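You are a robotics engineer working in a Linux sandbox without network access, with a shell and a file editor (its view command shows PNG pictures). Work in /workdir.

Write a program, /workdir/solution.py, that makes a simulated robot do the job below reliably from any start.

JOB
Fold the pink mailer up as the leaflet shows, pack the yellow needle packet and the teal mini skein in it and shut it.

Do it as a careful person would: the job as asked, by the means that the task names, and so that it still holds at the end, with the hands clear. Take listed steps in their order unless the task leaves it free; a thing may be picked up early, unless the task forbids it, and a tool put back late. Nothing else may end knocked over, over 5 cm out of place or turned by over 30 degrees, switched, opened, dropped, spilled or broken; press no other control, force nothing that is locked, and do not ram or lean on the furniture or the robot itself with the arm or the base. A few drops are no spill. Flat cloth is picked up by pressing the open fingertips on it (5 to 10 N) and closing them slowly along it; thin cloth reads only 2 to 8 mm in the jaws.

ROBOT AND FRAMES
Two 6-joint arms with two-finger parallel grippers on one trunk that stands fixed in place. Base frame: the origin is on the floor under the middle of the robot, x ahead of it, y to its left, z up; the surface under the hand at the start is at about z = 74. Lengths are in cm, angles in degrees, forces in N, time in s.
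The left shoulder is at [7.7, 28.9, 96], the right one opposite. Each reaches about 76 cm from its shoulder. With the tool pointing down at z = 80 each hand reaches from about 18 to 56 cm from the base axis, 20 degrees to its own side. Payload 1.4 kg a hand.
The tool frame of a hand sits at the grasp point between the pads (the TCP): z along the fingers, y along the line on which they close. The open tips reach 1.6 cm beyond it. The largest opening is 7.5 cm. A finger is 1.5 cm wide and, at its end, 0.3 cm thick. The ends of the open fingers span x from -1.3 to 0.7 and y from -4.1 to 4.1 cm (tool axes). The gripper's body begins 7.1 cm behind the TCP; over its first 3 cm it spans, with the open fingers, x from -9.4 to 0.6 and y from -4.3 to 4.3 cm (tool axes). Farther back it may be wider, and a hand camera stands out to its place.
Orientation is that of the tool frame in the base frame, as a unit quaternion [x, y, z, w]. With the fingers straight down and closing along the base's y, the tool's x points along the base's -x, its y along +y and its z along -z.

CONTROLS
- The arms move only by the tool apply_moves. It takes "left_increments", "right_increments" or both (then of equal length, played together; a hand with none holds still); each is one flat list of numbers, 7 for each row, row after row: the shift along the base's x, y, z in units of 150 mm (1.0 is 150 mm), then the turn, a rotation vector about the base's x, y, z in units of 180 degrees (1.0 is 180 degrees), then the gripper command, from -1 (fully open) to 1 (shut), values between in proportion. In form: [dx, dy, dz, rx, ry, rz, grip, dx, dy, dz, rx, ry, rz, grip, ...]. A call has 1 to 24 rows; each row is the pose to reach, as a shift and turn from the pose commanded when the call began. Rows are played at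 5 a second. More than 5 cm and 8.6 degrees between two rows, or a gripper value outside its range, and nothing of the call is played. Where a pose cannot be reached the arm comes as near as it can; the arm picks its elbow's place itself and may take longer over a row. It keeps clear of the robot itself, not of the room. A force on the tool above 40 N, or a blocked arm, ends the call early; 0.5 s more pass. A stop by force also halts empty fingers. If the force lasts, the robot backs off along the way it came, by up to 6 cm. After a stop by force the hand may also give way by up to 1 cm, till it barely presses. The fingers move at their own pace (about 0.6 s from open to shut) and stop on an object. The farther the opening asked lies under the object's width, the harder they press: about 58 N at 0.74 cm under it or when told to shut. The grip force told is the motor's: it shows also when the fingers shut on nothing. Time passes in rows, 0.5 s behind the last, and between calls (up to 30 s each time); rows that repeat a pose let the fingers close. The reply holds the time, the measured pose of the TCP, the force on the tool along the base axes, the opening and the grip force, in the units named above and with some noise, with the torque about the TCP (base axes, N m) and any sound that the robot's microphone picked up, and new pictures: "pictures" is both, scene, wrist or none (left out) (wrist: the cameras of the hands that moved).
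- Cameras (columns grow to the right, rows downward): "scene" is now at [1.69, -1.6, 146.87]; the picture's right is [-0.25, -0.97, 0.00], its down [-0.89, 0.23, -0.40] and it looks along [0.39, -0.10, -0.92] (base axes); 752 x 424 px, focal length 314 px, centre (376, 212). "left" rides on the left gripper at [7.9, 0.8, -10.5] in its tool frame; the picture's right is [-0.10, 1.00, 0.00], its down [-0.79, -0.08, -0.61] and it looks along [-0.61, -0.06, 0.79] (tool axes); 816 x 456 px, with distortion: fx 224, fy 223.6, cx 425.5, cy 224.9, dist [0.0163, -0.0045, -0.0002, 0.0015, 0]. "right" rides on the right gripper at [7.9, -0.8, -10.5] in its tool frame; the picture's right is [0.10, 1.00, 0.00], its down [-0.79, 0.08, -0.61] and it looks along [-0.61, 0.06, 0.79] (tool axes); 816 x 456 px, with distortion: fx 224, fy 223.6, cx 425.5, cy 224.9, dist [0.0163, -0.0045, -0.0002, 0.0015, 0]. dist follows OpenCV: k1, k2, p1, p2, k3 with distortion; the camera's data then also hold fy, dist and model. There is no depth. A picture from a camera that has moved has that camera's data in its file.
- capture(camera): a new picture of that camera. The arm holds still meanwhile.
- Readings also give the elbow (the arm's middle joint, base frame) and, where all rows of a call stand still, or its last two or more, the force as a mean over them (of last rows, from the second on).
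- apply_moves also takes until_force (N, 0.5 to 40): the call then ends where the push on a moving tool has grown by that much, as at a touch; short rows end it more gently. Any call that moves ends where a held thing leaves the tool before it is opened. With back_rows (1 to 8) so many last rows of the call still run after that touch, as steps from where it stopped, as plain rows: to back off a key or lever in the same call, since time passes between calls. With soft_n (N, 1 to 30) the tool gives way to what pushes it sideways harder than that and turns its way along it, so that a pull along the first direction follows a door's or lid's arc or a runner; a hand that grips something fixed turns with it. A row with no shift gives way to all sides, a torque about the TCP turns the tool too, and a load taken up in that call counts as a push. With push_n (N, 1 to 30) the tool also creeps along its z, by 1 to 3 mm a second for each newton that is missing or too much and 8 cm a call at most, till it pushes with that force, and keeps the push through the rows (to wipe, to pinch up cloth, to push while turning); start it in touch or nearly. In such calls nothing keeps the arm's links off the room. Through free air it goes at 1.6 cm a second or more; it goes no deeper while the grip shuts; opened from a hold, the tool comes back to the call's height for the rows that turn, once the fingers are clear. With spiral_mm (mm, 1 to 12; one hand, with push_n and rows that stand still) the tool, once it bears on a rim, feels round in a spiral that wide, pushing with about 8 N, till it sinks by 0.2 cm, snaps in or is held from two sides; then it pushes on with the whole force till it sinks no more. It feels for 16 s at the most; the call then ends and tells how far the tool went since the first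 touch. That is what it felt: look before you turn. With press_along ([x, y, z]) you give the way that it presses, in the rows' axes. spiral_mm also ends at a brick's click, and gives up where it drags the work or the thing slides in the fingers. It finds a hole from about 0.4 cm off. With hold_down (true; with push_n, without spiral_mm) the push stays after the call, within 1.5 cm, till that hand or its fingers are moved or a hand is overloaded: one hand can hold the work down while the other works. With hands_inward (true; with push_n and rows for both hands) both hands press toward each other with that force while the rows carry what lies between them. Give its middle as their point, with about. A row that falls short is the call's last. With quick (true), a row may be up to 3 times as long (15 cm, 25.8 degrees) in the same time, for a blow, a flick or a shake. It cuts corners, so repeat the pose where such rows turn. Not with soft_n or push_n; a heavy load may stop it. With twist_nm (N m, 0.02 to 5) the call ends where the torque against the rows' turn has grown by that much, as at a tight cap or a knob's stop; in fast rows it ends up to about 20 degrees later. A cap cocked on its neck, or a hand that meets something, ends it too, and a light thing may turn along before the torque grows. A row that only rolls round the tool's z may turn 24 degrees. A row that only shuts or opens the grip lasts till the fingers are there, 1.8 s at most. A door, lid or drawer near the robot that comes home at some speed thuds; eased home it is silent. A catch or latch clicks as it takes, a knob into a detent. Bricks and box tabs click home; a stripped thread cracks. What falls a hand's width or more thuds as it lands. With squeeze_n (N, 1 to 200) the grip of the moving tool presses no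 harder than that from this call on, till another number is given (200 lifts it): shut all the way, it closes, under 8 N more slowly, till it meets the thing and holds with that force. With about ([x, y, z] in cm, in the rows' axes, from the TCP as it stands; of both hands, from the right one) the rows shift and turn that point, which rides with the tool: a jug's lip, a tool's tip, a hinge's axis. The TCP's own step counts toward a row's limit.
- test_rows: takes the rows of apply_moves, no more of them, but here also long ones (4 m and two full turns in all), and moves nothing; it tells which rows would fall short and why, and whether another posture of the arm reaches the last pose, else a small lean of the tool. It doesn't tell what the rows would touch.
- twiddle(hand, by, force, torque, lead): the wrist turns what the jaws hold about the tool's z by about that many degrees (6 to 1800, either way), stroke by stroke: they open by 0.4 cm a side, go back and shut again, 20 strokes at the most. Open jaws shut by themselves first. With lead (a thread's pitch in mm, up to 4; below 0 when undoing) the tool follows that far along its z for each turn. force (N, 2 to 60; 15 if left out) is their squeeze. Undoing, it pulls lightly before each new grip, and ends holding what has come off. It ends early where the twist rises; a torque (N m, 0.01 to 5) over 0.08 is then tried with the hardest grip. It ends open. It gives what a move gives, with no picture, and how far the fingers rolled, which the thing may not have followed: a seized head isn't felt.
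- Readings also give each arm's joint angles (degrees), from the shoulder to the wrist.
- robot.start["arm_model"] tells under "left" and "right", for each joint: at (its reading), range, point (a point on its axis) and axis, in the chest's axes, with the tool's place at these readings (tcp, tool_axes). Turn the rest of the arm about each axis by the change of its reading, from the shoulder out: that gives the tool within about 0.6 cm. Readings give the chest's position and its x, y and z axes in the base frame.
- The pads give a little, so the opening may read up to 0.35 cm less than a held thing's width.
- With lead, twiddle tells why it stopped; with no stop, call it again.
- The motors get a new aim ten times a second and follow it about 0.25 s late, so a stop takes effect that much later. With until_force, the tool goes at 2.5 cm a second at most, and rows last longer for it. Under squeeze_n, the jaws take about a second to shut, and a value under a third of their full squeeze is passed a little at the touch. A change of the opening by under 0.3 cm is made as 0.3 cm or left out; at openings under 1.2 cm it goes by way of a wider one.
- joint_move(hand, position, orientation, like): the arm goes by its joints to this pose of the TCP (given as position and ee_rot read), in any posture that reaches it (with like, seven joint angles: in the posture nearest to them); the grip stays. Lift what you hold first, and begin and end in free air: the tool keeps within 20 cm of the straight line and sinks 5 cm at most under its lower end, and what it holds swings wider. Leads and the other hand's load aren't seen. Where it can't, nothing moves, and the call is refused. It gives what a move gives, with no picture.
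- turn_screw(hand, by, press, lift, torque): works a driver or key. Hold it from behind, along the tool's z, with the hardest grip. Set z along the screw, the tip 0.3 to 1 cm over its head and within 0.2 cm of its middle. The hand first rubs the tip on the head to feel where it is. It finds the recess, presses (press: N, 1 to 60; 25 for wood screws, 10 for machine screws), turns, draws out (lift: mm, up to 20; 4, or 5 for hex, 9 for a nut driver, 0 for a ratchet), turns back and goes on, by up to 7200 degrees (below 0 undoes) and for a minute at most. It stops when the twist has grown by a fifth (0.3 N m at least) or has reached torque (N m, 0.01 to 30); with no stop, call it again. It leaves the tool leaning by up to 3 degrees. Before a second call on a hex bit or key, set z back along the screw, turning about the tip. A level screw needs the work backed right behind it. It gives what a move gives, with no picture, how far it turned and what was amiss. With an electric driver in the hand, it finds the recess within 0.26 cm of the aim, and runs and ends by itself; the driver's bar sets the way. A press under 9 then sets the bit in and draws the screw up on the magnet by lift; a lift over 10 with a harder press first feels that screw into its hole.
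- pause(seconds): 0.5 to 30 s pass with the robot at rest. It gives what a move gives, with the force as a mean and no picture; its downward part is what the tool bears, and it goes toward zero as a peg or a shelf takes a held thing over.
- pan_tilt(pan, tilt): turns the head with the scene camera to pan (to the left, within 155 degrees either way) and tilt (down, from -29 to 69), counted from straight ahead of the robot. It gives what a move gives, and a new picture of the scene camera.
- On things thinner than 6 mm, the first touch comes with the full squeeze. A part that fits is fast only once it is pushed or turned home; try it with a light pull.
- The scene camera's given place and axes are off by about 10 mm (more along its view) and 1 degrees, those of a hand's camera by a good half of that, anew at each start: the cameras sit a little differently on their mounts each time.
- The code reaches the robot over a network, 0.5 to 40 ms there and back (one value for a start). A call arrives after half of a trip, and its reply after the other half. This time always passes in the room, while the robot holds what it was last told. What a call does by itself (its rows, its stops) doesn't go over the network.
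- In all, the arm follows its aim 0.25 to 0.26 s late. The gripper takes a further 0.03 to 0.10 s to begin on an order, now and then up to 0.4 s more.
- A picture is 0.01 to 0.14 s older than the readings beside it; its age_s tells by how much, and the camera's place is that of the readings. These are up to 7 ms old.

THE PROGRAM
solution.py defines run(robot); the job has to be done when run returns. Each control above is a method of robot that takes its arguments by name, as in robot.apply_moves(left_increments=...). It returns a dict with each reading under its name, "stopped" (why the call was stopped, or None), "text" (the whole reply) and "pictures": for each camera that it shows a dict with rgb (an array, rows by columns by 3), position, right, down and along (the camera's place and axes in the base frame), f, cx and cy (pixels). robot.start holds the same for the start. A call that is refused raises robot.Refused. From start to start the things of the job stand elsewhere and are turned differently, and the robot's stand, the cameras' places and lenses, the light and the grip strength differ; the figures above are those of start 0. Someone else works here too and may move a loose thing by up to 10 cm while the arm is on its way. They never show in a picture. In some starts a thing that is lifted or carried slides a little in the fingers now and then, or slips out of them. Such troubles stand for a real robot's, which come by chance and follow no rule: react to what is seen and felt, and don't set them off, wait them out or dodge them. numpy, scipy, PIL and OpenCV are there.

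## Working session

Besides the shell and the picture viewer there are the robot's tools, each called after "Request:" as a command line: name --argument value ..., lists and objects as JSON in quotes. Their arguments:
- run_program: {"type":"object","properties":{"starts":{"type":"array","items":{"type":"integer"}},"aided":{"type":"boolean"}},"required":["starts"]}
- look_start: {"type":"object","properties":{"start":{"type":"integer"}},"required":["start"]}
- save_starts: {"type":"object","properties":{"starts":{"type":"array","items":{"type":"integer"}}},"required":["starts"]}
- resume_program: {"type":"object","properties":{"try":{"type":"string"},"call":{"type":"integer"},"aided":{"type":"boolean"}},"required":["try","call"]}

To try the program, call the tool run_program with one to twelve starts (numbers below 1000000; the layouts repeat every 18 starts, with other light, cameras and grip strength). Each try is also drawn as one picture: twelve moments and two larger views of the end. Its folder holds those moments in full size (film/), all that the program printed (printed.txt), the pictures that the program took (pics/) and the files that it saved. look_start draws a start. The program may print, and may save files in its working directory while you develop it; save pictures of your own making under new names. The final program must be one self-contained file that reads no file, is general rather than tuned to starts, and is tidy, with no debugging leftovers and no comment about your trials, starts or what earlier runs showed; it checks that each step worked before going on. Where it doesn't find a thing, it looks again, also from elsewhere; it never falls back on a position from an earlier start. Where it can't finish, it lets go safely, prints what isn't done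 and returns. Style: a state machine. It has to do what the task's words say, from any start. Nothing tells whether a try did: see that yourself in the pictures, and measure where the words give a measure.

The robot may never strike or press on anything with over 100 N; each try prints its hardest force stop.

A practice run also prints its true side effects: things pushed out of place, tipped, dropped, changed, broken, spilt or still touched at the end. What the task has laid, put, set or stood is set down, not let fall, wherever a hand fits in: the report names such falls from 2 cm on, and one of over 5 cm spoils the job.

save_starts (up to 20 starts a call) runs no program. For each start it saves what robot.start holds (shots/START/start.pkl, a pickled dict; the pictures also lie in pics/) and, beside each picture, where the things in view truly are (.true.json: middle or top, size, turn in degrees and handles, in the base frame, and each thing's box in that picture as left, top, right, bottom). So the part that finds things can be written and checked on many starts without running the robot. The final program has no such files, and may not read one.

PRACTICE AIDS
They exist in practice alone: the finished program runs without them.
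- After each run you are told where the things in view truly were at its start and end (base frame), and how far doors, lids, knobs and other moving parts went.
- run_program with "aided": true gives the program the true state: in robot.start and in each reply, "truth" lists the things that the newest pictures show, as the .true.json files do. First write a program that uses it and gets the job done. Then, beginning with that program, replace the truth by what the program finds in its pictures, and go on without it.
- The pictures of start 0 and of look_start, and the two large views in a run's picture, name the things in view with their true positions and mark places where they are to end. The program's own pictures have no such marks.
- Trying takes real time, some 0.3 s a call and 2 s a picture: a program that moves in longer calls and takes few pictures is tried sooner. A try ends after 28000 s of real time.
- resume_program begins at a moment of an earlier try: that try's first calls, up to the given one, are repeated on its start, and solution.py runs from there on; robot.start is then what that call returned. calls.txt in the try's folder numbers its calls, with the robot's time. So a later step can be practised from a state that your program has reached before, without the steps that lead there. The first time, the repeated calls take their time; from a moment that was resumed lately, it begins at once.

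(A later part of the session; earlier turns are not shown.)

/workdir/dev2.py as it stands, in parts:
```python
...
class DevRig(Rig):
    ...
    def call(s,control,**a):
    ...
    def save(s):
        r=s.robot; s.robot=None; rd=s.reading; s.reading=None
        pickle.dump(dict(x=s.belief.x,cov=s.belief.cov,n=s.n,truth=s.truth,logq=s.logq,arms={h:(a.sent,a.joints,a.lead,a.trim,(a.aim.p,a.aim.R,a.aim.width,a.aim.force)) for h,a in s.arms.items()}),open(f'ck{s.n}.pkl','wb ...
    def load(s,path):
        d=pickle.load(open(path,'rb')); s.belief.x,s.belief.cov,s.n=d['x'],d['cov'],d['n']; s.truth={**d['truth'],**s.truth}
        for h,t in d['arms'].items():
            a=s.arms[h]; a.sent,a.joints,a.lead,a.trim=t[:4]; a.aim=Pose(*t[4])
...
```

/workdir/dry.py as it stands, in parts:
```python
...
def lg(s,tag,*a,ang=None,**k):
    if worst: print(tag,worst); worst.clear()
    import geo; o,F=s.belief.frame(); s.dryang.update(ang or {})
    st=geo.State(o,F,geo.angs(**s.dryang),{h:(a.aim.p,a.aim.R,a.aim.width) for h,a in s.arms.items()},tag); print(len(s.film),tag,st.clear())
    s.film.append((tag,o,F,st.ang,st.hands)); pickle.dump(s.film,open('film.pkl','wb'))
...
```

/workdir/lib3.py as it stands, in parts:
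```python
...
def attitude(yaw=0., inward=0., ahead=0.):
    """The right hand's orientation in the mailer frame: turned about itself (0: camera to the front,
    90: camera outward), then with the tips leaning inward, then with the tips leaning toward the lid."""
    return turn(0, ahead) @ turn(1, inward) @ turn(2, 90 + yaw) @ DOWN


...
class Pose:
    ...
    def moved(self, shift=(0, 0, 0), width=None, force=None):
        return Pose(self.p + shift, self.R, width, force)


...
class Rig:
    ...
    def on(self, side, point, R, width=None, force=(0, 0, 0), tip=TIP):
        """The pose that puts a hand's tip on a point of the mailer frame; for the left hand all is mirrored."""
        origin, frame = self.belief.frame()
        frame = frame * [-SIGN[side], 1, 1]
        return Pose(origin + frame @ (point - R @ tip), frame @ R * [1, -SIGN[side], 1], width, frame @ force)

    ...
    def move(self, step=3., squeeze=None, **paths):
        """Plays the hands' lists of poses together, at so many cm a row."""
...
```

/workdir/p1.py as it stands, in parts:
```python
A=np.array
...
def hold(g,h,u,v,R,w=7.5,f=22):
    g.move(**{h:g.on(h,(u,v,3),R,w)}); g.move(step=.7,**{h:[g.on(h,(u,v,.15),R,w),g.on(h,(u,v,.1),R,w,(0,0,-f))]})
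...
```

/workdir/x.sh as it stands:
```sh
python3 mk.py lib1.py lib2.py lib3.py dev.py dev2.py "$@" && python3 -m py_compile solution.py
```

```bash
cd /workdir; cat lib2.py; cat e20.py; cat dry.py; cat show.py
```

```text
from lib1 import *

# ---------------------------------------------------------------- seeing

CAMERA_AT = {side: np.array([7.9, 0.8 * s, -10.45]) for side, s in SIGN.items()}
FINGER_ENDS = np.array([[0.55, 3.93, 1.6], [0.55, -3.93, 1.6]])


def pick(image, pixels):
    pixels = np.atleast_2d(pixels).astype('f4')
    flat = pixels.reshape(len(pixels), -1, 2)
    values = cv2.remap(image, flat[..., 0], flat[..., 1], cv2.INTER_LINEAR, borderMode=cv2.BORDER_REPLICATE)
    return values.reshape(pixels.shape[:-1] + image.shape[2:])


def read_pose(reading, side):
    return np.array(reading[side + '_position'], float), Rot.from_quat(reading[side + '_ee_rot']).as_matrix()


class View:
    """One picture, with its lens and the readings that go with it."""

    def __init__(self, camera, picture, reading):
        self.camera, self.rgb = camera, np.asarray(picture['rgb'])
        self.position = np.array(picture['position'], float)
        self.axes = Rot.from_matrix(np.c_[picture['right'], picture['down'], picture['along']]).as_matrix()
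        self.focal = np.array([picture['f'], picture.get('fy', picture['f'])], float)
        self.centre = np.array([picture['cx'], picture['cy']], float)
        self.dist = np.array(picture.get('dist', np.zeros(5)), float)
        self.joints = {side: inverse(side, *read_pose(reading, side)) for side in SIGN}
        self.widths = {side: reading[side + '_grip_width'] for side in SIGN}
        if camera in SIGN:
            self.mount = read_pose(reading, camera)[1].T @ self.axes
        self.smooth = cv2.GaussianBlur(self.rgb.astype('f4'), (0, 0), 0.7)
        red, green, blue = cv2.split(self.smooth)
        self.pink = red - 1.05 * blue - np.maximum(green - blue, 0)

    def project(self, points, eye, axes):
        local = (points - eye) @ axes
        depth = np.maximum(local[..., 2], 1e-3)
        x, y = np.clip(local[..., 0] / depth, -2.6, 2.6), np.clip(local[..., 1] / depth, -2.6, 2.6)
        k1, k2, p1, p2, k3 = self.dist
        r = x * x + y * y
        gain = 1 + r * (k1 + r * (k2 + r * k3))
        bent = [x * gain + 2 * p1 * x * y + p2 * (r + 2 * x * x), y * gain + p1 * (r + 2 * y * y) + 2 * p2 * x * y]
        return np.stack(bent, -1) * self.focal + self.centre

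    def sees(self, points, eye, axes, border=4):
        local, pixels = (points - eye) @ axes, self.project(points, eye, axes)
        size = np.array(self.rgb.shape[1::-1])
        ahead = (local[..., 2] > 2) & (np.linalg.norm(local[..., :2], axis=-1) < 2.4 * local[..., 2])
        return ahead & np.all((pixels > border) & (pixels < size - 1 - border), -1)


def match_outline(view, eye, axes, angles, reach):
    """Pairs the mailer's outline with the nearest edges of pink: rim indices, pixels, normals, number sought."""
    points, middle, outward, face = rim_points(eye, angles)
    free = np.isinf(cast(eye, middle + .45 * outward, *fold(angles))).all(0)
    i = np.flatnonzero(free & view.sees(points, eye, axes))
    if not len(i):
        return i, np.zeros((0, 2)), np.zeros((0, 2)), 0
    pixels = view.project(points[i], eye, axes)
    along = view.project(points[i] + .05 * np.cross(face[i], outward[i]), eye, axes) - pixels
    normal = unit(np.c_[along[:, 1], -along[:, 0]])
    normal *= np.sign(np.sum(normal * (view.project(points[i] + .05 * outward[i], eye, axes) - pixels), 1))[:, None]
    steps = np.arange(-reach - 3, reach + 3.1, .5)
    line = pixels[:, None] + steps[None, :, None] * normal[:, None]
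    pink, colour = pick(view.pink, line), pick(view.smooth, line)[:, :-12]
    drop, inside, outside, steps = pink[:, 4:-8] - pink[:, 8:-4], pink[:, :-12], pink[:, 12:], steps[6:-6]
    edge = (inside > .18 * colour[..., 0]) & (outside < .5 * inside) & (inside > 12)
    score = np.where(edge, drop / np.maximum(inside, 10), 0) * np.exp(-.5 * (steps / reach) ** 2)
    row, k = np.arange(len(i)), np.clip(score.argmax(1), 1, len(steps) - 2)
    for _ in range(3):
        k = np.clip(k + (drop[row, k + 1] > drop[row, k]) - 1 * (drop[row, k - 1] > drop[row, k]), 1, len(steps) - 2)
    a, b, c = drop[row, k - 1], drop[row, k], drop[row, k + 1]
    offset = steps[k] + .5 * np.clip((a - c) / (2 * np.minimum(a - 2 * b + c, -1e-3)), -1, 1)
    found = pixels + offset[:, None] * normal
    beyond = 4 + .5 * view.focal[0] / ((points[i] - eye) @ axes)[:, 2]
    lit = pick(view.smooth, found + beyond[:, None] * normal)[:, 2] > .85 * colour[row, k, 2]
    keep = (score.max(1) > .25) & lit
    return i[keep], found[keep], normal[keep], len(i)


def find_finger_ends(views):
    """Pixels of the two open fingers' ends: they stay dark while the background changes between views."""
    view = views[0]
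    bright = np.sort([v.rgb.mean(2) for v in views], 0)[round(.8 * (len(views) - 1))].astype('f4')
    ends = []
    for guess in view.project(FINGER_ENDS, CAMERA_AT[view.camera], view.mount):
        x, y = guess.astype(int) - 30
        patch = cv2.resize(bright[y:y + 80, x:x + 60], None, fx=4, fy=4, interpolation=cv2.INTER_CUBIC)
        level = cv2.threshold(np.clip(patch, 0, 255).astype('u1'), 0, 1, cv2.THRESH_OTSU)[0]
        for _ in range(2):
            labels = cv2.connectedComponents((patch < level).astype('u1'))[1]
            rows, columns = np.nonzero(labels == np.bincount(labels[-1][labels[-1] > 0], minlength=2).argmax())
            top = rows.min()
            middle = columns[rows < top + 10].mean()
            above = patch[max(top - 24, 0):max(top - 12, 1), max(int(middle) - 10, 0):int(middle) + 10]
            level = (np.median(patch[rows, columns][rows < top + 60]) + np.median(above)) / 2
        ends.append([x + (middle + .5) / 4 - .5, y + top / 4 - .5])
    return np.array(ends)


class Belief:
    """Kalman estimate of the arms' joint offsets, the cameras' mounts, and the mailer's pose and fold angles."""

    OFFSETS = {'left': slice(0, 6), 'right': slice(6, 12)}
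    MOUNT = {'left': slice(12, 18), 'right': slice(18, 24), 'scene': slice(24, 30)}
    SHIFT = {'left': slice(30, 33), 'right': slice(33, 36)}
    POSE, ANGLES = slice(36, 42), slice(42, 42 + len(PANELS))
    BACKLASH = np.array([.1, .12, .1, .15, .2, .3])

    def __init__(self):
        self.x = np.zeros(self.ANGLES.stop)
        self.x[self.POSE] = [40, 0, TABLE, 0, 0, -90]
        spread = ([1.2, 1, 1, 3, 3, 3] * 2 + [.5] * 12 + [1, 1, 1.5, 1, 1, 1]
                  + [.5] * 6 + [20, 20, .05, .05, .05, 90] + [.02] * len(PANELS))
        link = np.eye(len(self.x))
        for side, s in SIGN.items():
            p, _, points, axes = chain(side, inverse(side, np.array([35, 10 * s, 85.]), DOWN))
            link[self.SHIFT[side], self.OFFSETS[side]] = -np.radians(np.cross(axes, p - points)).T
        self.cov = link @ np.diag(np.square(spread)) @ link.T

    def reset(self, k, value, spread):
        self.x[k], self.cov[k, :], self.cov[:, k] = value, 0, 0
        self.cov[k, k] = spread ** 2

    def expect(self, panel, angle, spread):
        self.reset(self.ANGLES.start + PANEL[panel], angle, spread)

    def place(self, x, y, yaw, spread, spread_yaw):
        for k, value, s in ((0, x, spread), (1, y, spread), (5, yaw, spread_yaw)):
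            self.reset(self.POSE.start + k, value, s)

    def loosen(self, spread, spread_yaw):
        for k, s in ((0, spread), (1, spread), (5, spread_yaw)):
            self.cov[self.POSE.start + k, self.POSE.start + k] += s ** 2

    def angle(self, panel):
        return self.x[self.ANGLES][PANEL[panel]]

    def spread(self, panel):
        return np.sqrt(np.diag(self.cov)[self.ANGLES][PANEL[panel]])

    def frame(self, x=None):
        pose = (self.x if x is None else x)[self.POSE]
        return pose[:3].copy(), spin([pose[3], pose[4], 0]) @ turn(2, pose[5])

    def camera(self, view, x=None, lash=np.zeros(6)):
        """The camera's true place and axes in the base frame."""
        x = self.x if x is None else x
        mount = x[self.MOUNT[view.camera]]
        if view.camera == 'scene':
            return view.position + view.axes @ (mount[:3] + .1 * lash[:3]), view.axes @ spin(mount[3:] + .1 * lash[3:])
        p, R = forward(view.camera, view.joints[view.camera] + x[self.OFFSETS[view.camera]] + lash)
        p = p + x[self.SHIFT[view.camera]]
        return p + R @ (CAMERA_AT[view.camera] + mount[:3]), R @ spin(mount[3:]) @ view.mount

    def eye(self, view, x=None, lash=np.zeros(6)):
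        """The camera's place and axes in the mailer frame."""
        (origin, frame), (p, R) = self.frame(x), self.camera(view, x, lash)
        return frame.T @ (p - origin), frame.T @ R

    def learn_finger_ends(self, views):
        view, seen = views[0], find_finger_ends(views).ravel()
        k = self.MOUNT[view.camera]

        def predict(mount):
            return view.project(FINGER_ENDS, CAMERA_AT[view.camera] + mount[:3], spin(mount[3:]) @ view.mount).ravel()

        x = self.x.copy()
        for _ in range(3):
            slope = np.zeros((4, len(x)))
            slope[:, k] = np.array([(predict(x[k] + 1e-3 * e) - predict(x[k])) / 1e-3 for e in np.eye(6)]).T
            gain = self.cov @ slope.T @ np.linalg.inv(slope @ self.cov @ slope.T + .6 ** 2 * np.eye(4))
            x = self.x + gain @ (seen - predict(x[k]) + slope @ (x - self.x))
        self.x, self.cov = x, self.cov - gain @ slope @ self.cov

    def linearise(self, view, x, lash, i, found, normal):
        """Distances of the matched edges from the predicted outline, and their slopes over state and backlash."""
        eye, axes = self.eye(view, x, lash)
        angles = x[self.ANGLES]
        points = rim_points(eye, angles, i)[0]

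        def miss(points, eye, axes):
            return np.sum((view.project(points, eye, axes) - found) * normal, 1)

        error, full = miss(points, eye, axes), np.r_[x, lash]
        slope = np.zeros((len(i), len(full)))
        used = np.r_[self.MOUNT[view.camera], self.POSE, len(x):len(full)]
        if view.camera in SIGN:
            used = np.r_[used, self.OFFSETS[view.camera], self.SHIFT[view.camera]]
        for k, step in zip(used, 1e-3 * np.eye(len(full))[used]):
            moved = full + step
            slope[:, k] = (miss(points, *self.eye(view, moved[:-6], moved[-6:])) - error) / 1e-3
        for k in np.flatnonzero(np.diag(self.cov)[self.ANGLES] > .01):
            bent = rim_points(eye, angles + 1e-2 * np.eye(len(angles))[k], i)[0]
            slope[:, self.ANGLES.start + k] = np.clip((miss(bent, eye, axes) - error) / 1e-2, -20, 20)
        return error, slope

    def fit(self, views, reaches, start=None):
        """Fits the outline in the views: state, covariance, and the number of edge points that agree."""
        n = len(self.x)
        prior = np.diag(np.r_[np.zeros(n), np.tile(self.BACKLASH ** -2, len(views))])
        prior[:n, :n] = np.linalg.inv(self.cov)
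        mean = np.r_[self.x, np.zeros(6 * len(views))]
        state = mean.copy()
        if start is not None:
            state[:n] = start
        for reach in reaches:
            slots = [np.r_[:n, n + 6 * j:n + 6 * j + 6] for j in range(len(views))]
            matches = [match_outline(view, *self.eye(view, state[:n], state[slot[n:]]), state[self.ANGLES], reach)
                       for view, slot in zip(views, slots)]
            scale = max(.6, reach / 4)
            for _ in range(2):
                info, pull, agree = prior.copy(), prior @ (state - mean), 0
                for view, slot, match in zip(views, slots, matches):
                    if len(match[0]):
                        error, slope = self.linearise(view, state[:n], state[slot[n:]], *match[:3])
                        weight = (1 + (error / scale) ** 2) ** -2 / (2 * scale) ** 2
                        info[np.ix_(slot, slot)] += slope.T @ (slope * weight[:, None])
                        pull[slot] += slope.T @ (weight * error)
                        agree += int(np.sum(abs(error) < 1.2))
                state = state - np.linalg.solve(info, pull)
        return state[:n], np.linalg.inv(info)[:n, :n], agree

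    def update(self, views, reaches=(8, 5, 3, 3)):
        self.x, self.cov, agree = self.fit(views, reaches)
        return agree

def run(robot):
    g=DevRig(robot); g.load('/workdir/runs/022_start6/ck72.pkl')
    overfold_back(g); front_wall(g)
# dry.py : runs solution.py against ideal kinematics, prints worst joint margins per call
import sys,pickle,numpy as np
import solution as S
from scipy.spatial.transform import Rotation as Rot
class Fake:
    class Refused(Exception): pass
    def __init__(s):
        s.start=pickle.load(open('shots/6/start.pkl','rb')); s.r=dict(s.start); s.r['stopped']=None; s.r['text']=''; s.r['truth']=[]; s.rig=None; s.start['truth']=[]
    def reply(s):
        r=dict(s.r)
        for h,a in s.rig.arms.items():
            r[h+'_position'],r[h+'_ee_rot']=a.sent[0],Rot.from_matrix(a.sent[1]).as_quat(); r[h+'_force']=[0,0,0]; r[h+'_grip_width']=a.aim.width
        return r
    def __getattr__(s,name): return lambda **k: s.reply()
f=Fake(); init=S.DevRig.__init__
def ini(s,robot): init(s,robot); f.rig=s
S.DevRig.__init__=ini; S.DevRig.save=lambda s:None
cmd=S.Rig.command; worst={}
def command(s,side,pose):
    q=s.joints_for(side,pose); m=S.joint_margin(q)
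    if q is None or m<8 or q[2]<35: worst[side]=(pose.p,q)
    if q is None: print('UNREACHABLE',side,pose.p); return s.arms[side].sent
    return cmd(s,side,pose)
S.Rig.command=command
def lg(s,tag,*a,ang=None,**k):
    if worst: print(tag,worst); worst.clear()
    import geo; o,F=s.belief.frame(); s.dryang.update(ang or {})
    st=geo.State(o,F,geo.angs(**s.dryang),{h:(a.aim.p,a.aim.R,a.aim.width) for h,a in s.arms.items()},tag); print(len(s.film),tag,st.clear())
    s.film.append((tag,o,F,st.ang,st.hands)); pickle.dump(s.film,open('film.pkl','wb'))
S.DevRig.lg=lg; S.DevRig.dryang={}
S.View=lambda *a:type("V",(),{})()
S.Rig.view=lambda s,c:S.View()
S.run(f); print('dry done',worst)
# show.py run idx,idx views [span cu cv cz]: renders logged moments
from geo import *
import glob
f=pickle.load(open(glob.glob(f'runs/{sys.argv[1]}*/film.pkl')[0] if sys.argv[1]!='dry' else 'film.pkl','rb')); S=[State(o,F,a,H,t) for t,o,F,a,H in f]
if len(sys.argv)<3:
    for i,s in enumerate(S): print(i,s.tag,s.clear())
else:
    S=[S[int(i)] for i in sys.argv[2].split(',')]; k=dict(span=float(sys.argv[4]),c=np.array(sys.argv[5:8],float)) if len(sys.argv)>4 else {}
    for s in S: print(s.tag,s.clear())
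    sheet(S,[tuple(map(float,v.split(':'))) if ':' in v else v for v in sys.argv[3].split(',')],**k)
```

```bash
cd /workdir; cat geo.py; cat dev.py; cat mk.py; ls runs; ls runs/024*
```

```text
# offline geometry: hand hulls, clearance, z-buffer renderer (dev only)
from dev import *
from lib3 import Pose, TIP
from scipy.spatial import ConvexHull
import itertools, functools
def box(x,y,z): return np.array(list(itertools.product(x,y,z)),float)
def tube(a,b,r,n=10):
    a,b=np.array(a,float),np.array(b,float); d=unit(b-a); e=unit(np.cross(d,[.3,.5,.81])); f=np.cross(d,e)
    return np.array([c+r*(np.cos(t)*e+np.sin(t)*f) for t in np.arange(n)*2*np.pi/n for c in (a,b)])
def hand_parts(side,w):
    parts={}
    for s,n in ((1,'f+'),(-1,'f-')):
        f=np.array([[.6,0,1.6],[-.3,0,1.6],[.6,.3,1.6],[-.3,.3,1.6],[.6,0,-6.3],[.6,2.1,-6.3],[-9.4,0,-6.3],[-9.4,2.1,-6.3],[-9.4,0,-5.5],[-9.4,1.9,-5.5]])
        f[:,1]=s*(f[:,1]+w/2); parts[n]=f
    parts['body']=box((-9.4,.6),(-4.3,4.3),(-9.5,-6.3)); parts['motor']=tube((-4.4,0,-9.5),(-4.4,0,-20),2.9)
    y=.8*SIGN[side]; parts['cam']=box((7.6,10.4),(y-1.4,y+1.4),(-13.3,-10.4)); parts['rod']=box((-2,8),(-.6,.6),(-12.6,-11.4))
    return parts
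def arm_parts(side,p,R,w,arm=True):
    parts={n:p+P@R.T for n,P in hand_parts(side,w).items()}
    q=inverse(side,p,R)
    if q is not None and arm:
        _,_,J,A=chain(side,q)
        parts['link']=tube(J[3],J[4],3.3); parts['swaym']=tube(J[4]-4*A[4],J[4]+4*A[4],3); parts['pitchm']=tube(J[3]-4*A[3],J[3]+4*A[3],3.2); parts['fore']=tube(J[2],J[3],3.3)
    return parts
def panel_grid(step=.3):
    out=[]
    for i,m in enumerate(PANEL_MASKS):
        k=int(step*10); r,c=np.nonzero(m[::k,::k]); P=np.c_[c*step-25,r*step-15,0*r]
        o=np.array(list(PANELS.values())[i][3],float); E=[a+(b-a)*t for a,b in zip(o,np.roll(o,-1,0)) for t in np.arange(0,1,.15/np.linalg.norm(b-a))]
        out.append(np.r_[P,np.c_[E,np.zeros(len(E))]])
    return out
GRID=panel_grid()
AB={n:(''.join(w[0] for w in n.split()).upper() if ' ' in n else n) for n in PANELS}
def angs(**k):
    a=np.zeros(len(PANELS))
    for n,i in PANEL.items(): a[i]=k.get(AB[n],0)
    return a
def sdist(P,X):
    eq=ConvexHull(P).equations; return (X@eq[:,:3].T+eq[:,3]).max(1)
def surf(P,step=.8):
    out=[]
    for t in P[ConvexHull(P).simplices]:
        n=int(max(np.linalg.norm(t-np.roll(t,1,0),axis=1))/step)+1
        W=np.array([(i,j,n-i-j) for i in range(n+1) for j in range(n+1-i)])/n; out.append(W@t)
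    return np.concatenate(out)
class State:
    "o,F: mailer frame; ang: fold angles; hands: side -> (p,R,w) true, base frame"
    def __init__(s,o,F,ang,hands,tag=''): s.o,s.F,s.ang,s.hands,s.tag=np.array(o,float),F,ang,hands,tag
    def parts(s): return {h:{n:(P-s.o)@s.F for n,P in arm_parts(h,*v).items()} for h,v in s.hands.items()}
    def clear(s,lim=.6):
        T,S=fold(s.ang); X=[g@t.T+d for g,t,d in zip(GRID,T,S)]; out=[]; parts=s.parts()
        for h,pp in parts.items():
            for n,P in pp.items():
                lo,hi=P.min(0)-lim-.2,P.max(0)+lim+.2
                for name,x in zip(PANELS,X):
                    x=x[np.all((x>lo)&(x<hi),1)]
                    if len(x):
                        d=sdist(P,x).min()-CARD/2
                        if d<lim: out.append(f'{h[0]}.{n}/{AB[name]}:{d:.1f}')
                if P[:,2].min()<(lim if n[0]!='f' or n=='fore' else .1): out.append(f'{h[0]}.{n}/table:{P[:,2].min():.1f}')
                W=P@s.F.T+s.o; d=np.maximum(surf(W)[:,0]-16,surf(W)[:,2]-84).min() if W[:,0].min()<20 else 9
                if d<3: out.append(f'{h[0]}.{n}/platform:{d:.1f}')
            q=inverse(h,*s.hands[h][:2])
            if q is None or joint_margin(q)<10 or q[2]<38: out.append(f'{h[0]}.q:{None if q is None else q.round().astype(int).tolist()}')
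        if len(parts)==2:
            best=(9,)
            for n,P in parts['left'].items():
                x=None
                for m,Q in parts['right'].items():
                    if np.all(P.min(0)<Q.max(0)+4) and np.all(Q.min(0)<P.max(0)+4):
                        x=surf(P) if x is None else x; best=min(best,(sdist(Q,x).min(),n,m))
            if best[0]<3.5: out.append(f'l.{best[1]}/r.{best[2]}:{best[0]:.1f}')
        return ' '.join(out)
    def tris(s):
        T,S=fold(s.ang); out=[]
        for i,(name,(_,_,_,o)) in enumerate(PANELS.items()):
            o=np.array(o,float); P=np.r_[np.c_[o,np.full(len(o),-CARD/2)],np.c_[o,np.full(len(o),CARD/2)]]@T[i].T+S[i]
            col=(110,200,255) if 'ear' in name else (255,170,190) if 'inner' in name else (150,230,200) if 'wing' in name or name=='flap' else (170,160,255)
            out+=[(t,col) for t in P[ConvexHull(P).simplices]]
        for h,pp in s.parts().items():
            for n,P in pp.items():
                if n=='fore': continue
                col=np.array((200,130,90) if h=='left' else (90,150,90))*(1.25 if n=='f+' else 1)
                out+=[(t,col) for t in P[ConvexHull(P).simplices]]
        return out
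    def render(s,view,c=(0,0,6),span=44,W=400,H=300):
        az,el={'front':(0,0),'top':(0,90),'right':(90,0),'left':(-90,0),'back':(180,0)}.get(view,view)
        A=turn(2,az)@turn(0,-el); r,f,u=A.T; k=W/span; im=np.full((H,W,3),255,'u1'); Z=np.full((H,W),1e9); L=unit(-f+.6*u+.35*r)
        pr=lambda P:np.c_[W/2+k*(P-c)@r,H/2-k*(P-c)@u,(P-c)@f]
        for g in range(-30,31,5):
            for seg in ([[g,-30,0],[g,30,0]],[[-30,g,0],[30,g,0]]): q=pr(np.array(seg,float)).round().astype(int); cv2.line(im,q[0,:2].tolist(),q[1,:2].tolist(),(215,215,215))
        for t,col in s.tris():
            q=pr(t); x0,y0=np.maximum(q[:,:2].min(0).astype(int),0); x1,y1=np.minimum(q[:,:2].max(0).astype(int)+2,[W,H])
            M=np.c_[q[:,:2],np.ones(3)]
            if x1<=x0 or y1<=y0 or abs(np.linalg.det(M))<1e-3: continue
            yy,xx=np.mgrid[y0:y1,x0:x1]; b=np.stack([xx,yy,0*xx+1],-1)@np.linalg.inv(M); z=b@q[:,2]; m=(b.min(-1)>-1e-6)&(z<Z[y0:y1,x0:x1])
            n=unit(np.cross(t[1]-t[0],t[2]-t[0])); Z[y0:y1,x0:x1][m]=z[m]; im[y0:y1,x0:x1][m]=np.clip(np.array(col)*(.5+.5*abs(n@L)),0,255)
        Zc=np.minimum(Z,500); im[abs(cv2.Laplacian(Zc,cv2.CV_64F))>.8]//=2
        cv2.putText(im,f'{s.tag} {view}',(3,12),0,.42,(0,0,200),1); return im
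def sheet(states,views,out='v/a.png',cols=None,**k):
    ims=[s.render(v,**k) for s in states for v in views]; cols=cols or (len(views) if len(views)>2 else 4)
    while len(ims)%cols: ims.append(ims[0]*0+255)
    cv2.imwrite(out,np.vstack([np.hstack(ims[i:i+cols]) for i in range(0,len(ims),cols)]))
def lean(yaw=0,tu=0,tv=0): return turn(0,tv)@turn(1,-tu)@turn(2,90+yaw)@DOWN
def mk(ang,x=37,tag='',yaw=-90,**hands):
    "hands: side=(u,v,z,R,w[,tip])"
    o,F=np.array([x,0,74.]),turn(2,yaw); H={}
    for h,(u,v,z,R,w,*t) in hands.items(): H[h]=(o+F@[u,v,z]-F@R@(t[0] if t else TIP),F@R,w)
    return State(o,F,ang,H,tag)
from lib3 import attitude, fingertip
def mo(ang,x=40,tag='',yaw=-90,**hands):
    "like Rig.on: side=(point,R,w[,tip]), left mirrored"
    o,F=np.array([x,0,74.]),turn(2,yaw); H={}
    for h,(pt,R,w,*t) in hands.items():
        M=F*[-SIGN[h],1,1]; H[h]=(o+M@(np.array(pt,float)-R@(t[0] if t else TIP)),M@R*[1,-SIGN[h],1],w)
    return State(o,F,angs(**ang),H,tag)
def quiet(c): return ' '.join(w for w in c.split(' ') if not (w[2:3]=='f' and w[3] in '+-' and any(k in w for k in ('/base','/table'))))
from lib2 import *
import pickle, time, sys
np.set_printoptions(precision=2,suppress=True,linewidth=200)
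def draw(B,view,z=1,x=None):
    x=B.x if x is None else x
    eye,axes=B.eye(view,x); ang=x[B.ANGLES]
    im=cv2.resize(view.rgb,None,fx=z,fy=z,interpolation=cv2.INTER_CUBIC); X,X0,n,N=rim_points(eye,ang)
    v=(cast(eye,X0-.1*n,*fold(ang)).min(0)>.985)&view.sees(X,eye,axes)
    for q in view.project(X[v],eye,axes): cv2.circle(im,tuple(((q+.5)*z-.5).round().astype(int).tolist()),1 if z>1 else 0,(0,255,0),-1)
    for q in match_outline(view,eye,axes,ang,3)[1]: cv2.circle(im,tuple(((q+.5)*z-.5).round().astype(int).tolist()),1,(0,0,255),-1)
    return np.ascontiguousarray(im[...,::-1])
import sys,re
src=''
for f in sys.argv[1:]:
    t=open(f).read()
    t=t.split("if __name__=='__main__'")[0]
    t=re.sub(r'^from (dev\w*|lib\w*) import \*\n','',t,flags=re.M)
    src+=t
open('solution.py','w').write(src)
002_start5
003_start5
004_start5
005_start5
006_start5
007_start16
007_start5
008_start5
009_start6
010_start6
011_start6
012_start6
013_start6
014_start6
015_start6
016_start6
017_start6
018_start6
019_start6
020_start6
021_start6
022_start6
023_start6
024_start6
calls.txt
ck101.pkl
ck114.pkl
ck89.pkl
film
film.pkl
film.png
pics
printed.txt
solution.py
```

```bash
cd /workdir; cat > e21.py <<'EOF'
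def run(robot):
    g=DevRig(robot); g.load('/workdir/runs/024_start6/ck101.pkl')
    h='right'; U=6; RH=attitude(90,35,2); HP=(-4,1.6)
    def arc(a,f,r=None):
        r=r or np.interp(a,(0,60),(6,5.1)); off=.35
        c,s=np.cos(np.radians(a)),np.sin(np.radians(a))
        return g.on(h,(U,-5.9-r*c-off*s,.15+r*s-off*c),attitude(90,np.interp(a,(20,110),(20,38)),np.interp(a,(10,50),(35,45))),0,(0,f*max(s,.8*(a<90)),f*c))
    def holder(fv,f=22): return g.on('left',(*HP,.1),RH,0,(0,-fv,-f))
    R=attitude(90,20,35)
    g.move(right=g.on(h,(U,-13.5,4),R,0),left=g.on('left',(6,1.4,12),RH,0)); g.lg('ready',ang=dict(front=10,back=79,RW=14))
    hold(g,'left',*HP,RH,0,22)
    g.move(step=.7,right=g.on(h,(U,-13,.7),R,0)); g.lg('before')
    g.move(step=.5,right=g.on(h,(U,-11.9,.7),R,0,(0,5,0)),left=holder(2)); g.lg('under')
    for a in (20,40,70,100,125,138):
        g.move(step=.8,right=[arc(x,5 if a<130 else 8) for x in (a-10,a)],left=holder(3)); g.lg(f'a{a}',ang=dict(front=a))
    g.call('pause',seconds=15);  g.lg('15s')
    g.move(step=1,right=[arc(x,0) for x in (120,100,80,60)],left=holder(0)); g.lg('back',ang=dict(front=80))
    g.save()
EOF
sh x.sh p1.py e21.py; python3 dry.py
```

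```text
0 ready r.body/platform:2.7
1 before l.f+/base:-0.3 l.f+/table:-0.2 l.f-/base:-0.2 l.f-/table:-0.2 r.f-/front:0.5 r.motor/platform:2.7 r.swaym/platform:1.7
2 under l.f+/base:-0.3 l.f+/table:-0.2 l.f-/base:-0.2 l.f-/table:-0.2 r.f+/front:0.0 r.f-/front:-0.3 r.swaym/platform:2.0
3 a20 l.f+/base:-0.3 l.f+/table:-0.2 l.f-/base:-0.2 l.f-/table:-0.2 r.f+/front:-0.2 r.f-/front:-0.3 r.swaym/platform:2.3
4 a40 l.f+/base:-0.3 l.f+/table:-0.2 l.f-/base:-0.2 l.f-/table:-0.2 r.f+/front:0.1 r.f-/front:-0.4 r.swaym/platform:2.6
5 a70 l.f+/base:-0.3 l.f+/table:-0.2 l.f-/base:-0.2 l.f-/table:-0.2 r.f+/front:0.1 r.f-/front:-0.1
6 a100 l.f+/base:-0.3 l.f+/table:-0.2 l.f-/base:-0.2 l.f-/table:-0.2 r.f+/front:-0.0 r.f-/front:-0.1
7 a125 l.f+/base:-0.3 l.f+/table:-0.2 l.f-/base:-0.2 l.f-/table:-0.2 r.f+/front:-0.0 r.f-/front:-0.0 l.f-/r.f+:2.6
8 a138 l.f+/base:-0.3 l.f+/table:-0.2 l.f-/base:-0.2 l.f-/table:-0.2 r.f+/front:-0.0 r.f-/front:-0.0 l.body/r.body:2.0
9 15s l.f+/base:-0.3 l.f+/table:-0.2 l.f-/base:-0.2 l.f-/table:-0.2 r.f+/front:-0.0 r.f-/front:-0.0 l.body/r.body:2.0
10 back l.f+/base:-0.3 l.f+/table:-0.2 l.f-/base:-0.2 l.f-/table:-0.2
dry done {}
```

Request:
resume_program --try "024_start6" --call 101 --aided true

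```text
start 6: the program ran to its end; ended at 197 s after 13 calls; force stops 1, the hardest at 40 N; side effects: kit box is still touched; picture: runs/025_start6/film.png
truly, at the start (base frame, cm): pink mailer middle [42.3, -0.2, 74.1], turned -72.0 degrees; yellow needle packet middle [32.3, -41.0, 74.8], turned -42.0 degrees; pink mailer inside top [42.7, -0.1, 74.3], turned -72.0 degrees; teal mini skein middle [47.6, 26.1, 75.7], turned -33.0 degrees; pink mailer left front ear middle [30.3, 8.1, 74.1], turned to -0.0 degrees (shut 90.0, open 0.0); pink mailer right front ear middle [37.4, -14.0, 74.1], turned to -0.0 degrees (shut 90.0, open 0.0); pink mailer left outer wall middle [38.5, 11.7, 74.1], turned to -0.0 degrees (shut 90.0, open 0.0); pink mailer left wall top middle [37.4, 15.0, 74.1], turned to 0.0 degrees (shut 90.0, open 0.0); pink mailer left inner wall middle [36.4, 18.3, 74.1], turned to 0.0 degrees (shut 90.0, open 0.0); pink mailer front wall middle [33.8, -3.0, 74.1], turned to 0.0 degrees (shut 90.0, open 0.0); pink mailer right outer wall middle [46.2, -12.1, 74.1], turned to -0.0 degrees (shut 90.0, open 0.0); pink mailer right wall top middle [47.3, -15.4, 74.1], turned to 0.0 degrees (shut 90.0, open 0.0); pink mailer right inner wall middle [48.3, -18.7, 74.1], turned to 0.0 degrees (shut 90.0, open 0.0); pink mailer left back ear middle [47.3, 13.6, 74.1], turned to 0.0 degrees (shut 90.0, open 0.0); pink mailer back wall middle [51.0, 2.6, 74.1], turned to -0.0 degrees (shut 90.0, open 0.0); pink mailer right back ear middle [54.4, -8.5, 74.1], turned to 0.0 degrees (shut 90.0, open 0.0)
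truly, at the end (base frame, cm): pink mailer middle [44.4, 0.0, 74.1], turned -88.0 degrees; pink mailer inside top [44.8, 0.0, 74.3], turned -88.0 degrees; teal mini skein middle [47.6, 26.1, 75.7], turned -33.0 degrees; pink mailer back wall middle [51.0, 0.2, 77.2], turned to 77.7 degrees (shut 90.0, open 0.0); pink mailer front wall middle [35.5, -0.2, 74.7], turned to 10.3 degrees (shut 90.0, open 0.0); pink mailer right front ear middle [35.9, -11.9, 74.7], turned to 1.2 degrees (shut 90.0, open 0.0); pink mailer right outer wall middle [44.8, -12.5, 74.2], turned to 0.1 degrees (shut 90.0, open 0.0); pink mailer right back ear middle [51.3, -11.4, 77.1], turned to 0.5 degrees (shut 90.0, open 0.0); pink mailer lid middle [52.9, 0.2, 85.9], turned to 0.4 degrees (shut 90.0, open 0.0); pink mailer right wall top middle [44.9, -16.0, 74.2], turned to 0.9 degrees (shut 90.0, open 0.0); pink mailer right lid wing middle [52.6, -10.2, 86.1], turned to 13.5 degrees (shut 90.0, open 0.0); pink mailer left outer wall middle [44.1, 12.5, 74.2], turned to 0.6 degrees (shut 90.0, open 0.0); pink mailer left back ear middle [50.7, 11.8, 77.1], turned to -1.1 degrees (shut 90.0, open 0.0); pink mailer right inner wall middle [45.0, -19.4, 74.2], turned to 0.1 degrees (shut 90.0, open 0.0); pink mailer left front ear middle [35.2, 11.4, 74.7], turned to 0.0 degrees (shut 90.0, open 0.0); pink mailer left lid wing middle [52.6, 10.8, 86.0], turned to 0.0 degrees (shut 90.0, open 0.0)
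truly, parts that move: pink mailer left front ear turns from 90 (shut) to 0 (open) degrees: -0 at the start, -0 to 0.1 on the way, 0 at the end; pink mailer right front ear turns from 90 (shut) to 0 (open) degrees: -0 at the start, -0 to 7.7 on the way, 1.2 at the end; pink mailer left outer wall turns from 90 (shut) to 0 (open) degrees: -0 at the start, -0.2 to 0.6 on the way, 0.6 at the end; pink mailer left wall top turns from 90 (shut) to 0 (open) degrees: 0 at the start, 0 to 0.3 on the way, 0.3 at the end; pink mailer left inner wall turns from 90 (shut) to 0 (open) degrees: 0 at the start, 0 to 0.1 on the way, 0.1 at the end; pink mailer front wall turns from 90 (shut) to 0 (open) degrees: 0 at the start, 0 to 28.6 on the way, 10.3 at the end; pink mailer right outer wall turns from 90 (shut) to 0 (open) degrees: -0 at the start, -0 to 8.8 on the way, 0.1 at the end; pink mailer right wall top turns from 90 (shut) to 0 (open) degrees: 0 at the start, 0 to 2.9 on the way, 0.9 at the end
102 ready L [-5.9  1.3 12. ] [-1 -2  0] R [  6.5 -14.3   3.4] [2 0 1] [43.8, 0.2, 74.1] -90.0 0 back=79 front=9 LBE=-1 lid=1 RFE=1 RW=14 RT=1
105 before L [ 3.6  0.7 -0.2] [-2 -2 27] R [  6.  -13.    0.7] [ 0 -1  1] [43.8, 0.1, 74.1] -90.0 0 back=78 front=9 LBE=-1 lid=1 RFE=1 RW=14 RT=1
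106 under L [ 3.6  0.6 -0.3] [-2  1 26] R [  5.9 -11.8   0.7] [ 1 -6  2] [43.8, 0.1, 74.1] -90.0 0 back=78 front=6 LBE=-1 lid=1 RFE=1 RW=14 RT=1
107 a20 L [ 3.6  0.5 -0.5] [-3  0 27] R [  5.9 -11.6   1.7] [-1 -7 -1] [43.8, 0.1, 74.1] -90.0 0 back=78 front=14 LBE=-1 lid=1 RFE=1 RW=14 RT=1
108 a40 L [ 3.6  0.6 -0.4] [-3  1 25] R [  6.1 -11.1   2.7] [  0 -11   1] [43.9, 0.1, 74.1] -90.0 0 back=78 front=24 LBE=-1 lid=1 RFE=1 RW=14 RT=1
   STOP 109 stopped in row 3 (left hand): the force on the tool passed its limit at 40 N (the readings are from after the stop); the commanded pose is now the mea
109 a70 L [4.2 1.7 0.5] [-2  2 10] R [  6.  -11.    2.8] [-1  1 -1] [44.4, 0.0, 74.1] -88.0 0 back=78 front=10 LBE=-1 RFE=1 RW=14 RT=1
110 a100 L [ 3.7  0.8 -0.8] [-3  2 31] R [ 6.5 -4.4  5.9] [ 1 -1  1] [44.4, 0.0, 74.1] -88.0 0 back=78 front=10 LBE=-1 RFE=1 RW=14 RT=1
111 a125 L [ 3.7  0.8 -0.8] [-4  1 32] R [ 6.7 -2.7  4.6] [ 0 -2  1] [44.4, 0.0, 74.1] -88.0 0 back=78 front=10 LBE=-1 RFE=1 RW=14 RT=1
112 a138 L [ 3.7  0.8 -0.8] [-3  2 31] R [ 6.9 -2.   3.4] [ 0 -1  1] [44.4, 0.0, 74.1] -88.0 0 back=78 front=10 LBE=-1 RFE=1 RW=14 RT=1
113 15s L [ 3.7  0.8 -0.8] [-3  2 31] R [ 6.9 -1.9  3.4] [1 1 0] [44.4, 0.0, 74.1] -88.0 0 back=78 front=10 LBE=-1 RFE=1 RW=14 RT=1
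114 back L [ 3.6  0.9 -0.7] [-2  1 29] R [ 5.8 -8.7  4.4] [ 0 -1  1] [44.4, 0.0, 74.1] -88.0 0 back=78 front=10 LBE=-1 RFE=1 RW=14 RT=1
saved 114
```

```bash
cd /workdir; cat > e21.py <<'EOF'
def run(robot):
    g=DevRig(robot); g.load('/workdir/runs/024_start6/ck101.pkl')
    h='right'; U=6; RH=attitude(90,35,2); HP=(-4,1.4)
    def arc(a,f,back=0):
        ahead=np.interp(a,(10,50),(35,45)); psi=np.radians(max(a,103-ahead)); a=np.radians(a); d=np.interp(np.degrees(a),(50,100),(.7,1.1))
        n=A([0,np.sin(psi),np.cos(psi)]); p=A([U,-5.9-6.26*np.cos(a)+d*np.cos(psi),.15+6.26*np.sin(a)-d*np.sin(psi)])-(.4+back)*n
        p[2]=max(p[2],.35)
        return g.on(h,p,attitude(90,np.interp(np.degrees(a),(20,110),(20,38)),ahead),0,f*n)
    def holder(fv,f=17): return g.on('left',(*HP,.1),RH,0,(0,-fv,-f))
    g.move(right=arc(9,0,.7).moved((0,0,3),0),left=g.on('left',(6,1.4,12),RH,0)); g.lg('ready',ang=dict(front=10,back=79,RW=14))
    hold(g,'left',*HP,RH,0,17)
    g.move(step=.7,right=arc(9,0,.7)); g.lg('before')
    g.move(step=.5,right=arc(9,5),left=holder(1)); g.lg('under')
    for a in (20,40,60,80,100,125,140):
        g.move(step=.8,right=[arc(x,6) for x in (a-10,a)],left=holder(2)); g.lg(f'a{a}',ang=dict(front=a))
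    g.call('pause',seconds=15);  g.lg('15s')
    g.move(step=1,right=[arc(x,0) for x in (120,100,80,60)],left=holder(0)); g.lg('back',ang=dict(front=80))
    g.save()
EOF
sh x.sh p1.py e21.py; python3 dry.py | cut -c1-200 | sed 's/l.f.\/[bt][a-z]*:-0.. //g'
```

```text
0 ready 
1 before r.f+/table:0.0 r.f-/front:0.5 r.motor/platform:2.7 r.swaym/platform:1.5
2 under r.f+/front:0.5 r.f+/table:0.0 r.f-/front:-0.0 r.swaym/platform:1.7
3 a20 r.f+/front:0.4 r.f-/front:-0.1 r.swaym/platform:2.0
4 a40 r.f+/front:0.4 r.f-/front:-0.1 r.swaym/platform:2.5
5 a60 r.f+/front:0.2 r.f-/front:-0.1
6 a80 r.f+/front:0.1 r.f-/front:-0.1
7 a100 r.f+/front:0.0 r.f-/front:-0.1
8 a125 r.f+/front:-0.0 r.f-/front:-0.0 l.f-/r.f+:2.4
9 a140 r.f+/front:-0.0 r.f-/front:-0.0 l.body/r.body:1.8
10 15s r.f+/front:-0.0 r.f-/front:-0.0 l.body/r.body:1.8
11 back l.f-/table:-0.2
dry done {}
```

Request:
resume_program --try "024_start6" --call 101 --aided true

```text
start 6: the program ran to its end; ended at 198 s after 14 calls; force stops 2, the hardest at 40 N; side effects: kit box is still touched; picture: runs/026_start6/film.png
truly, at the start (base frame, cm): pink mailer middle [42.3, -0.2, 74.1], turned -72.0 degrees; yellow needle packet middle [32.3, -41.0, 74.8], turned -42.0 degrees; pink mailer inside top [42.7, -0.1, 74.3], turned -72.0 degrees; teal mini skein middle [47.6, 26.1, 75.7], turned -33.0 degrees; pink mailer left front ear middle [30.3, 8.1, 74.1], turned to -0.0 degrees (shut 90.0, open 0.0); pink mailer right front ear middle [37.4, -14.0, 74.1], turned to -0.0 degrees (shut 90.0, open 0.0); pink mailer left outer wall middle [38.5, 11.7, 74.1], turned to -0.0 degrees (shut 90.0, open 0.0); pink mailer left wall top middle [37.4, 15.0, 74.1], turned to 0.0 degrees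 (shut 90.0, open 0.0); pink mailer left inner wall middle [36.4, 18.3, 74.1], turned to 0.0 degrees (shut 90.0, open 0.0); pink mailer front wall middle [33.8, -3.0, 74.1], turned to 0.0 degrees (shut 90.0, open 0.0); pink mailer right outer wall middle [46.2, -12.1, 74.1], turned to -0.0 degrees (shut 90.0, open 0.0); pink mailer right wall top middle [47.3, -15.4, 74.1], turned to 0.0 degrees (shut 90.0, open 0.0); pink mailer right inner wall middle [48.3, -18.7, 74.1], turned to 0.0 degrees (shut 90.0, open 0.0); pink mailer left back ear middle [47.3, 13.6, 74.1], turned to 0.0 degrees (shut 90.0, open 0.0); pink mailer back wall middle [51.0, 2.6, 74.1], turned to -0.0 degrees (shut 90.0, open 0.0); pink mailer right back ear middle [54.4, -8.5, 74.1], turned to 0.0 degrees (shut 90.0, open 0.0)
truly, at the end (base frame, cm): pink mailer middle [44.3, 0.0, 74.1], turned -89.0 degrees; yellow needle packet middle [32.3, -41.0, 74.8], turned -42.0 degrees; pink mailer inside top [44.7, 0.0, 74.3], turned -89.0 degrees; teal mini skein middle [47.6, 26.1, 75.7], turned -33.0 degrees; pink mailer back wall middle [50.9, 0.1, 77.2], turned to 78.1 degrees (shut 90.0, open 0.0); pink mailer right front ear middle [35.6, -11.7, 75.0], turned to 1.2 degrees (shut 90.0, open 0.0); pink mailer front wall middle [35.4, -0.1, 74.9], turned to 14.6 degrees (shut 90.0, open 0.0); pink mailer right outer wall middle [44.4, -12.5, 74.2], turned to 0.1 degrees (shut 90.0, open 0.0); pink mailer right back ear middle [50.9, -11.5, 77.1], turned to 0.5 degrees (shut 90.0, open 0.0); pink mailer right wall top middle [44.5, -15.9, 74.2], turned to 1.0 degrees (shut 90.0, open 0.0); pink mailer lid middle [52.7, 0.1, 85.9], turned to 0.4 degrees (shut 90.0, open 0.0); pink mailer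 right lid wing middle [52.3, -10.3, 86.1], turned to 13.5 degrees (shut 90.0, open 0.0); pink mailer left outer wall middle [44.2, 12.5, 74.2], turned to 0.2 degrees (shut 90.0, open 0.0); pink mailer left back ear middle [50.7, 11.7, 77.1], turned to -1.1 degrees (shut 90.0, open 0.0); pink mailer right inner wall middle [44.5, -19.4, 74.2], turned to 0.1 degrees (shut 90.0, open 0.0); pink mailer left front ear middle [35.4, 11.6, 74.9], turned to 0.0 degrees (shut 90.0, open 0.0)
truly, parts that move: pink mailer left front ear turns from 90 (shut) to 0 (open) degrees: -0 at the start, -0 to -0 on the way, 0 at the end; pink mailer right front ear turns from 90 (shut) to 0 (open) degrees: -0 at the start, -0 to 1.3 on the way, 1.2 at the end; pink mailer left outer wall turns from 90 (shut) to 0 (open) degrees: -0 at the start, -0 to 0.2 on the way, 0.2 at the end; pink mailer left wall top turns from 90 (shut) to 0 (open) degrees: 0 at the start, 0 to 0.3 on the way, 0.3 at the end; pink mailer left inner wall turns from 90 (shut) to 0 (open) degrees: 0 at the start, 0 to 0.1 on the way, 0.1 at the end; pink mailer front wall turns from 90 (shut) to 0 (open) degrees: 0 at the start, 0 to 32.1 on the way, 14.6 at the end; pink mailer right outer wall turns from 90 (shut) to 0 (open) degrees: -0 at the start, -0 to 0.3 on the way, 0.1 at the end; pink mailer right wall top turns from 90 (shut) to 0 (open) degrees: 0 at the start, 0 to 1.1 on the way, 1 at the end
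102 ready L [-5.9  1.3 12. ] [ 0 -3  0] R [  6.5 -13.7   2.7] [-1  0  1] [43.8, 0.2, 74.1] -90.0 0 back=79 front=9 LBE=-1 lid=1 RFE=1 RW=14 RT=1
105 before L [3.8 0.8 0. ] [-4 -3 26] R [  6.5 -13.1   0.4] [  5 -16  23] [43.8, 0.1, 74.1] -90.0 0 back=79 front=9 LBE=-1 lid=1 RFE=1 RW=14 RT=1
   STOP 106 stopped in row 2 (right hand): the force on the tool passed its limit at 40 N (the readings are from after the stop); the commanded pose is now the me
106 under L [4.1 1.  0.5] [-2 -1  8] R [  6.4 -12.5   0.5] [ 2 -1  3] [43.8, 0.1, 74.1] -90.0 0 back=79 front=9 LBE=-1 lid=1 RFE=1 RW=14 RT=1
107 a20 L [ 3.6  0.3 -0.4] [-4  0 26] R [  6.2 -11.6   1.9] [-1 -1 -3] [43.8, 0.1, 74.1] -90.0 0 back=79 front=18 LBE=-1 lid=1 RFE=1 RW=14 RT=1
108 a40 L [ 3.6  0.3 -0.5] [-4 -1 27] R [  6.3 -11.    3.4] [ 0 -2 -4] [43.8, 0.1, 74.1] -90.0 0 back=79 front=32 LBE=-1 lid=1 RFE=1 RW=14 RT=1
   STOP 109 stopped in row 4 (left hand): the force on the tool passed its limit at 40 N (the readings are from after the stop); the commanded pose is now the mea
109 a60 L [4.3 1.2 0.5] [-3  0 13] R [  6.4 -10.9   3.6] [ 1 -1  1] [44.3, 0.1, 74.1] -89.0 0 back=78 front=15 LBE=-1 RFE=1 RW=14 RT=1
110 a80 L [ 3.8  0.5 -0.6] [-3  1 27] R [ 6.1 -5.5  7. ] [0 0 2] [44.3, 0.1, 74.1] -89.0 0 back=78 front=15 LBE=-1 RFE=1 RW=14 RT=1
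111 a100 L [ 3.8  0.5 -0.6] [-4  1 28] R [ 6.4 -4.   6.3] [1 0 1] [44.3, 0.1, 74.1] -89.0 0 back=78 front=15 LBE=-1 RFE=1 RW=14 RT=1
112 a125 L [ 3.8  0.5 -0.6] [-3  1 27] R [ 6.5 -2.3  5. ] [ 0 -2  1] [44.3, 0.1, 74.1] -89.0 0 back=78 front=15 LBE=-1 RFE=1 RW=14 RT=1
113 a140 L [ 3.8  0.5 -0.6] [-4  1 27] R [ 6.7 -1.7  3.7] [ 0 -2  1] [44.3, 0.1, 74.1] -89.0 0 back=78 front=15 LBE=-1 RFE=1 RW=14 RT=1
114 15s L [ 3.8  0.5 -0.6] [-3  1 28] R [ 6.6 -1.6  3.6] [ 0 -1  0] [44.3, 0.0, 74.1] -89.0 0 back=78 front=15 LBE=-1 RFE=1 RW=14 RT=1
115 back L [ 3.8  0.7 -0.5] [-4 -2 28] R [ 6.  -8.9  4.7] [0 0 0] [44.3, 0.0, 74.1] -89.0 0 back=78 front=15 LBE=-1 RFE=1 RW=14 RT=1
saved 115
```

```bash
cd /workdir; tail -15 runs/026_start6/calls.txt | cut -c1-400; ls runs/026_start6/film
```

```text
101 160.6 s capture
102 162.9 s apply_moves
103 164.4 s apply_moves
104 167.1 s apply_moves
105 168.7 s apply_moves
106 169.6 s apply_moves
107 171.7 s apply_moves
108 173.0 s apply_moves
109 174.3 s apply_moves
110 176.4 s apply_moves
111 177.7 s apply_moves
112 179.1 s apply_moves
113 180.2 s apply_moves
114 195.7 s pause
115 197.8 s apply_moves
00_161s.png
01_161s.png
02_170s.png
03_170s.png
04_170s.png
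05_179s.png
06_179s.png
07_196s.png
08_196s.png
09_196s.png
10_198s.png
11_198s.png
```

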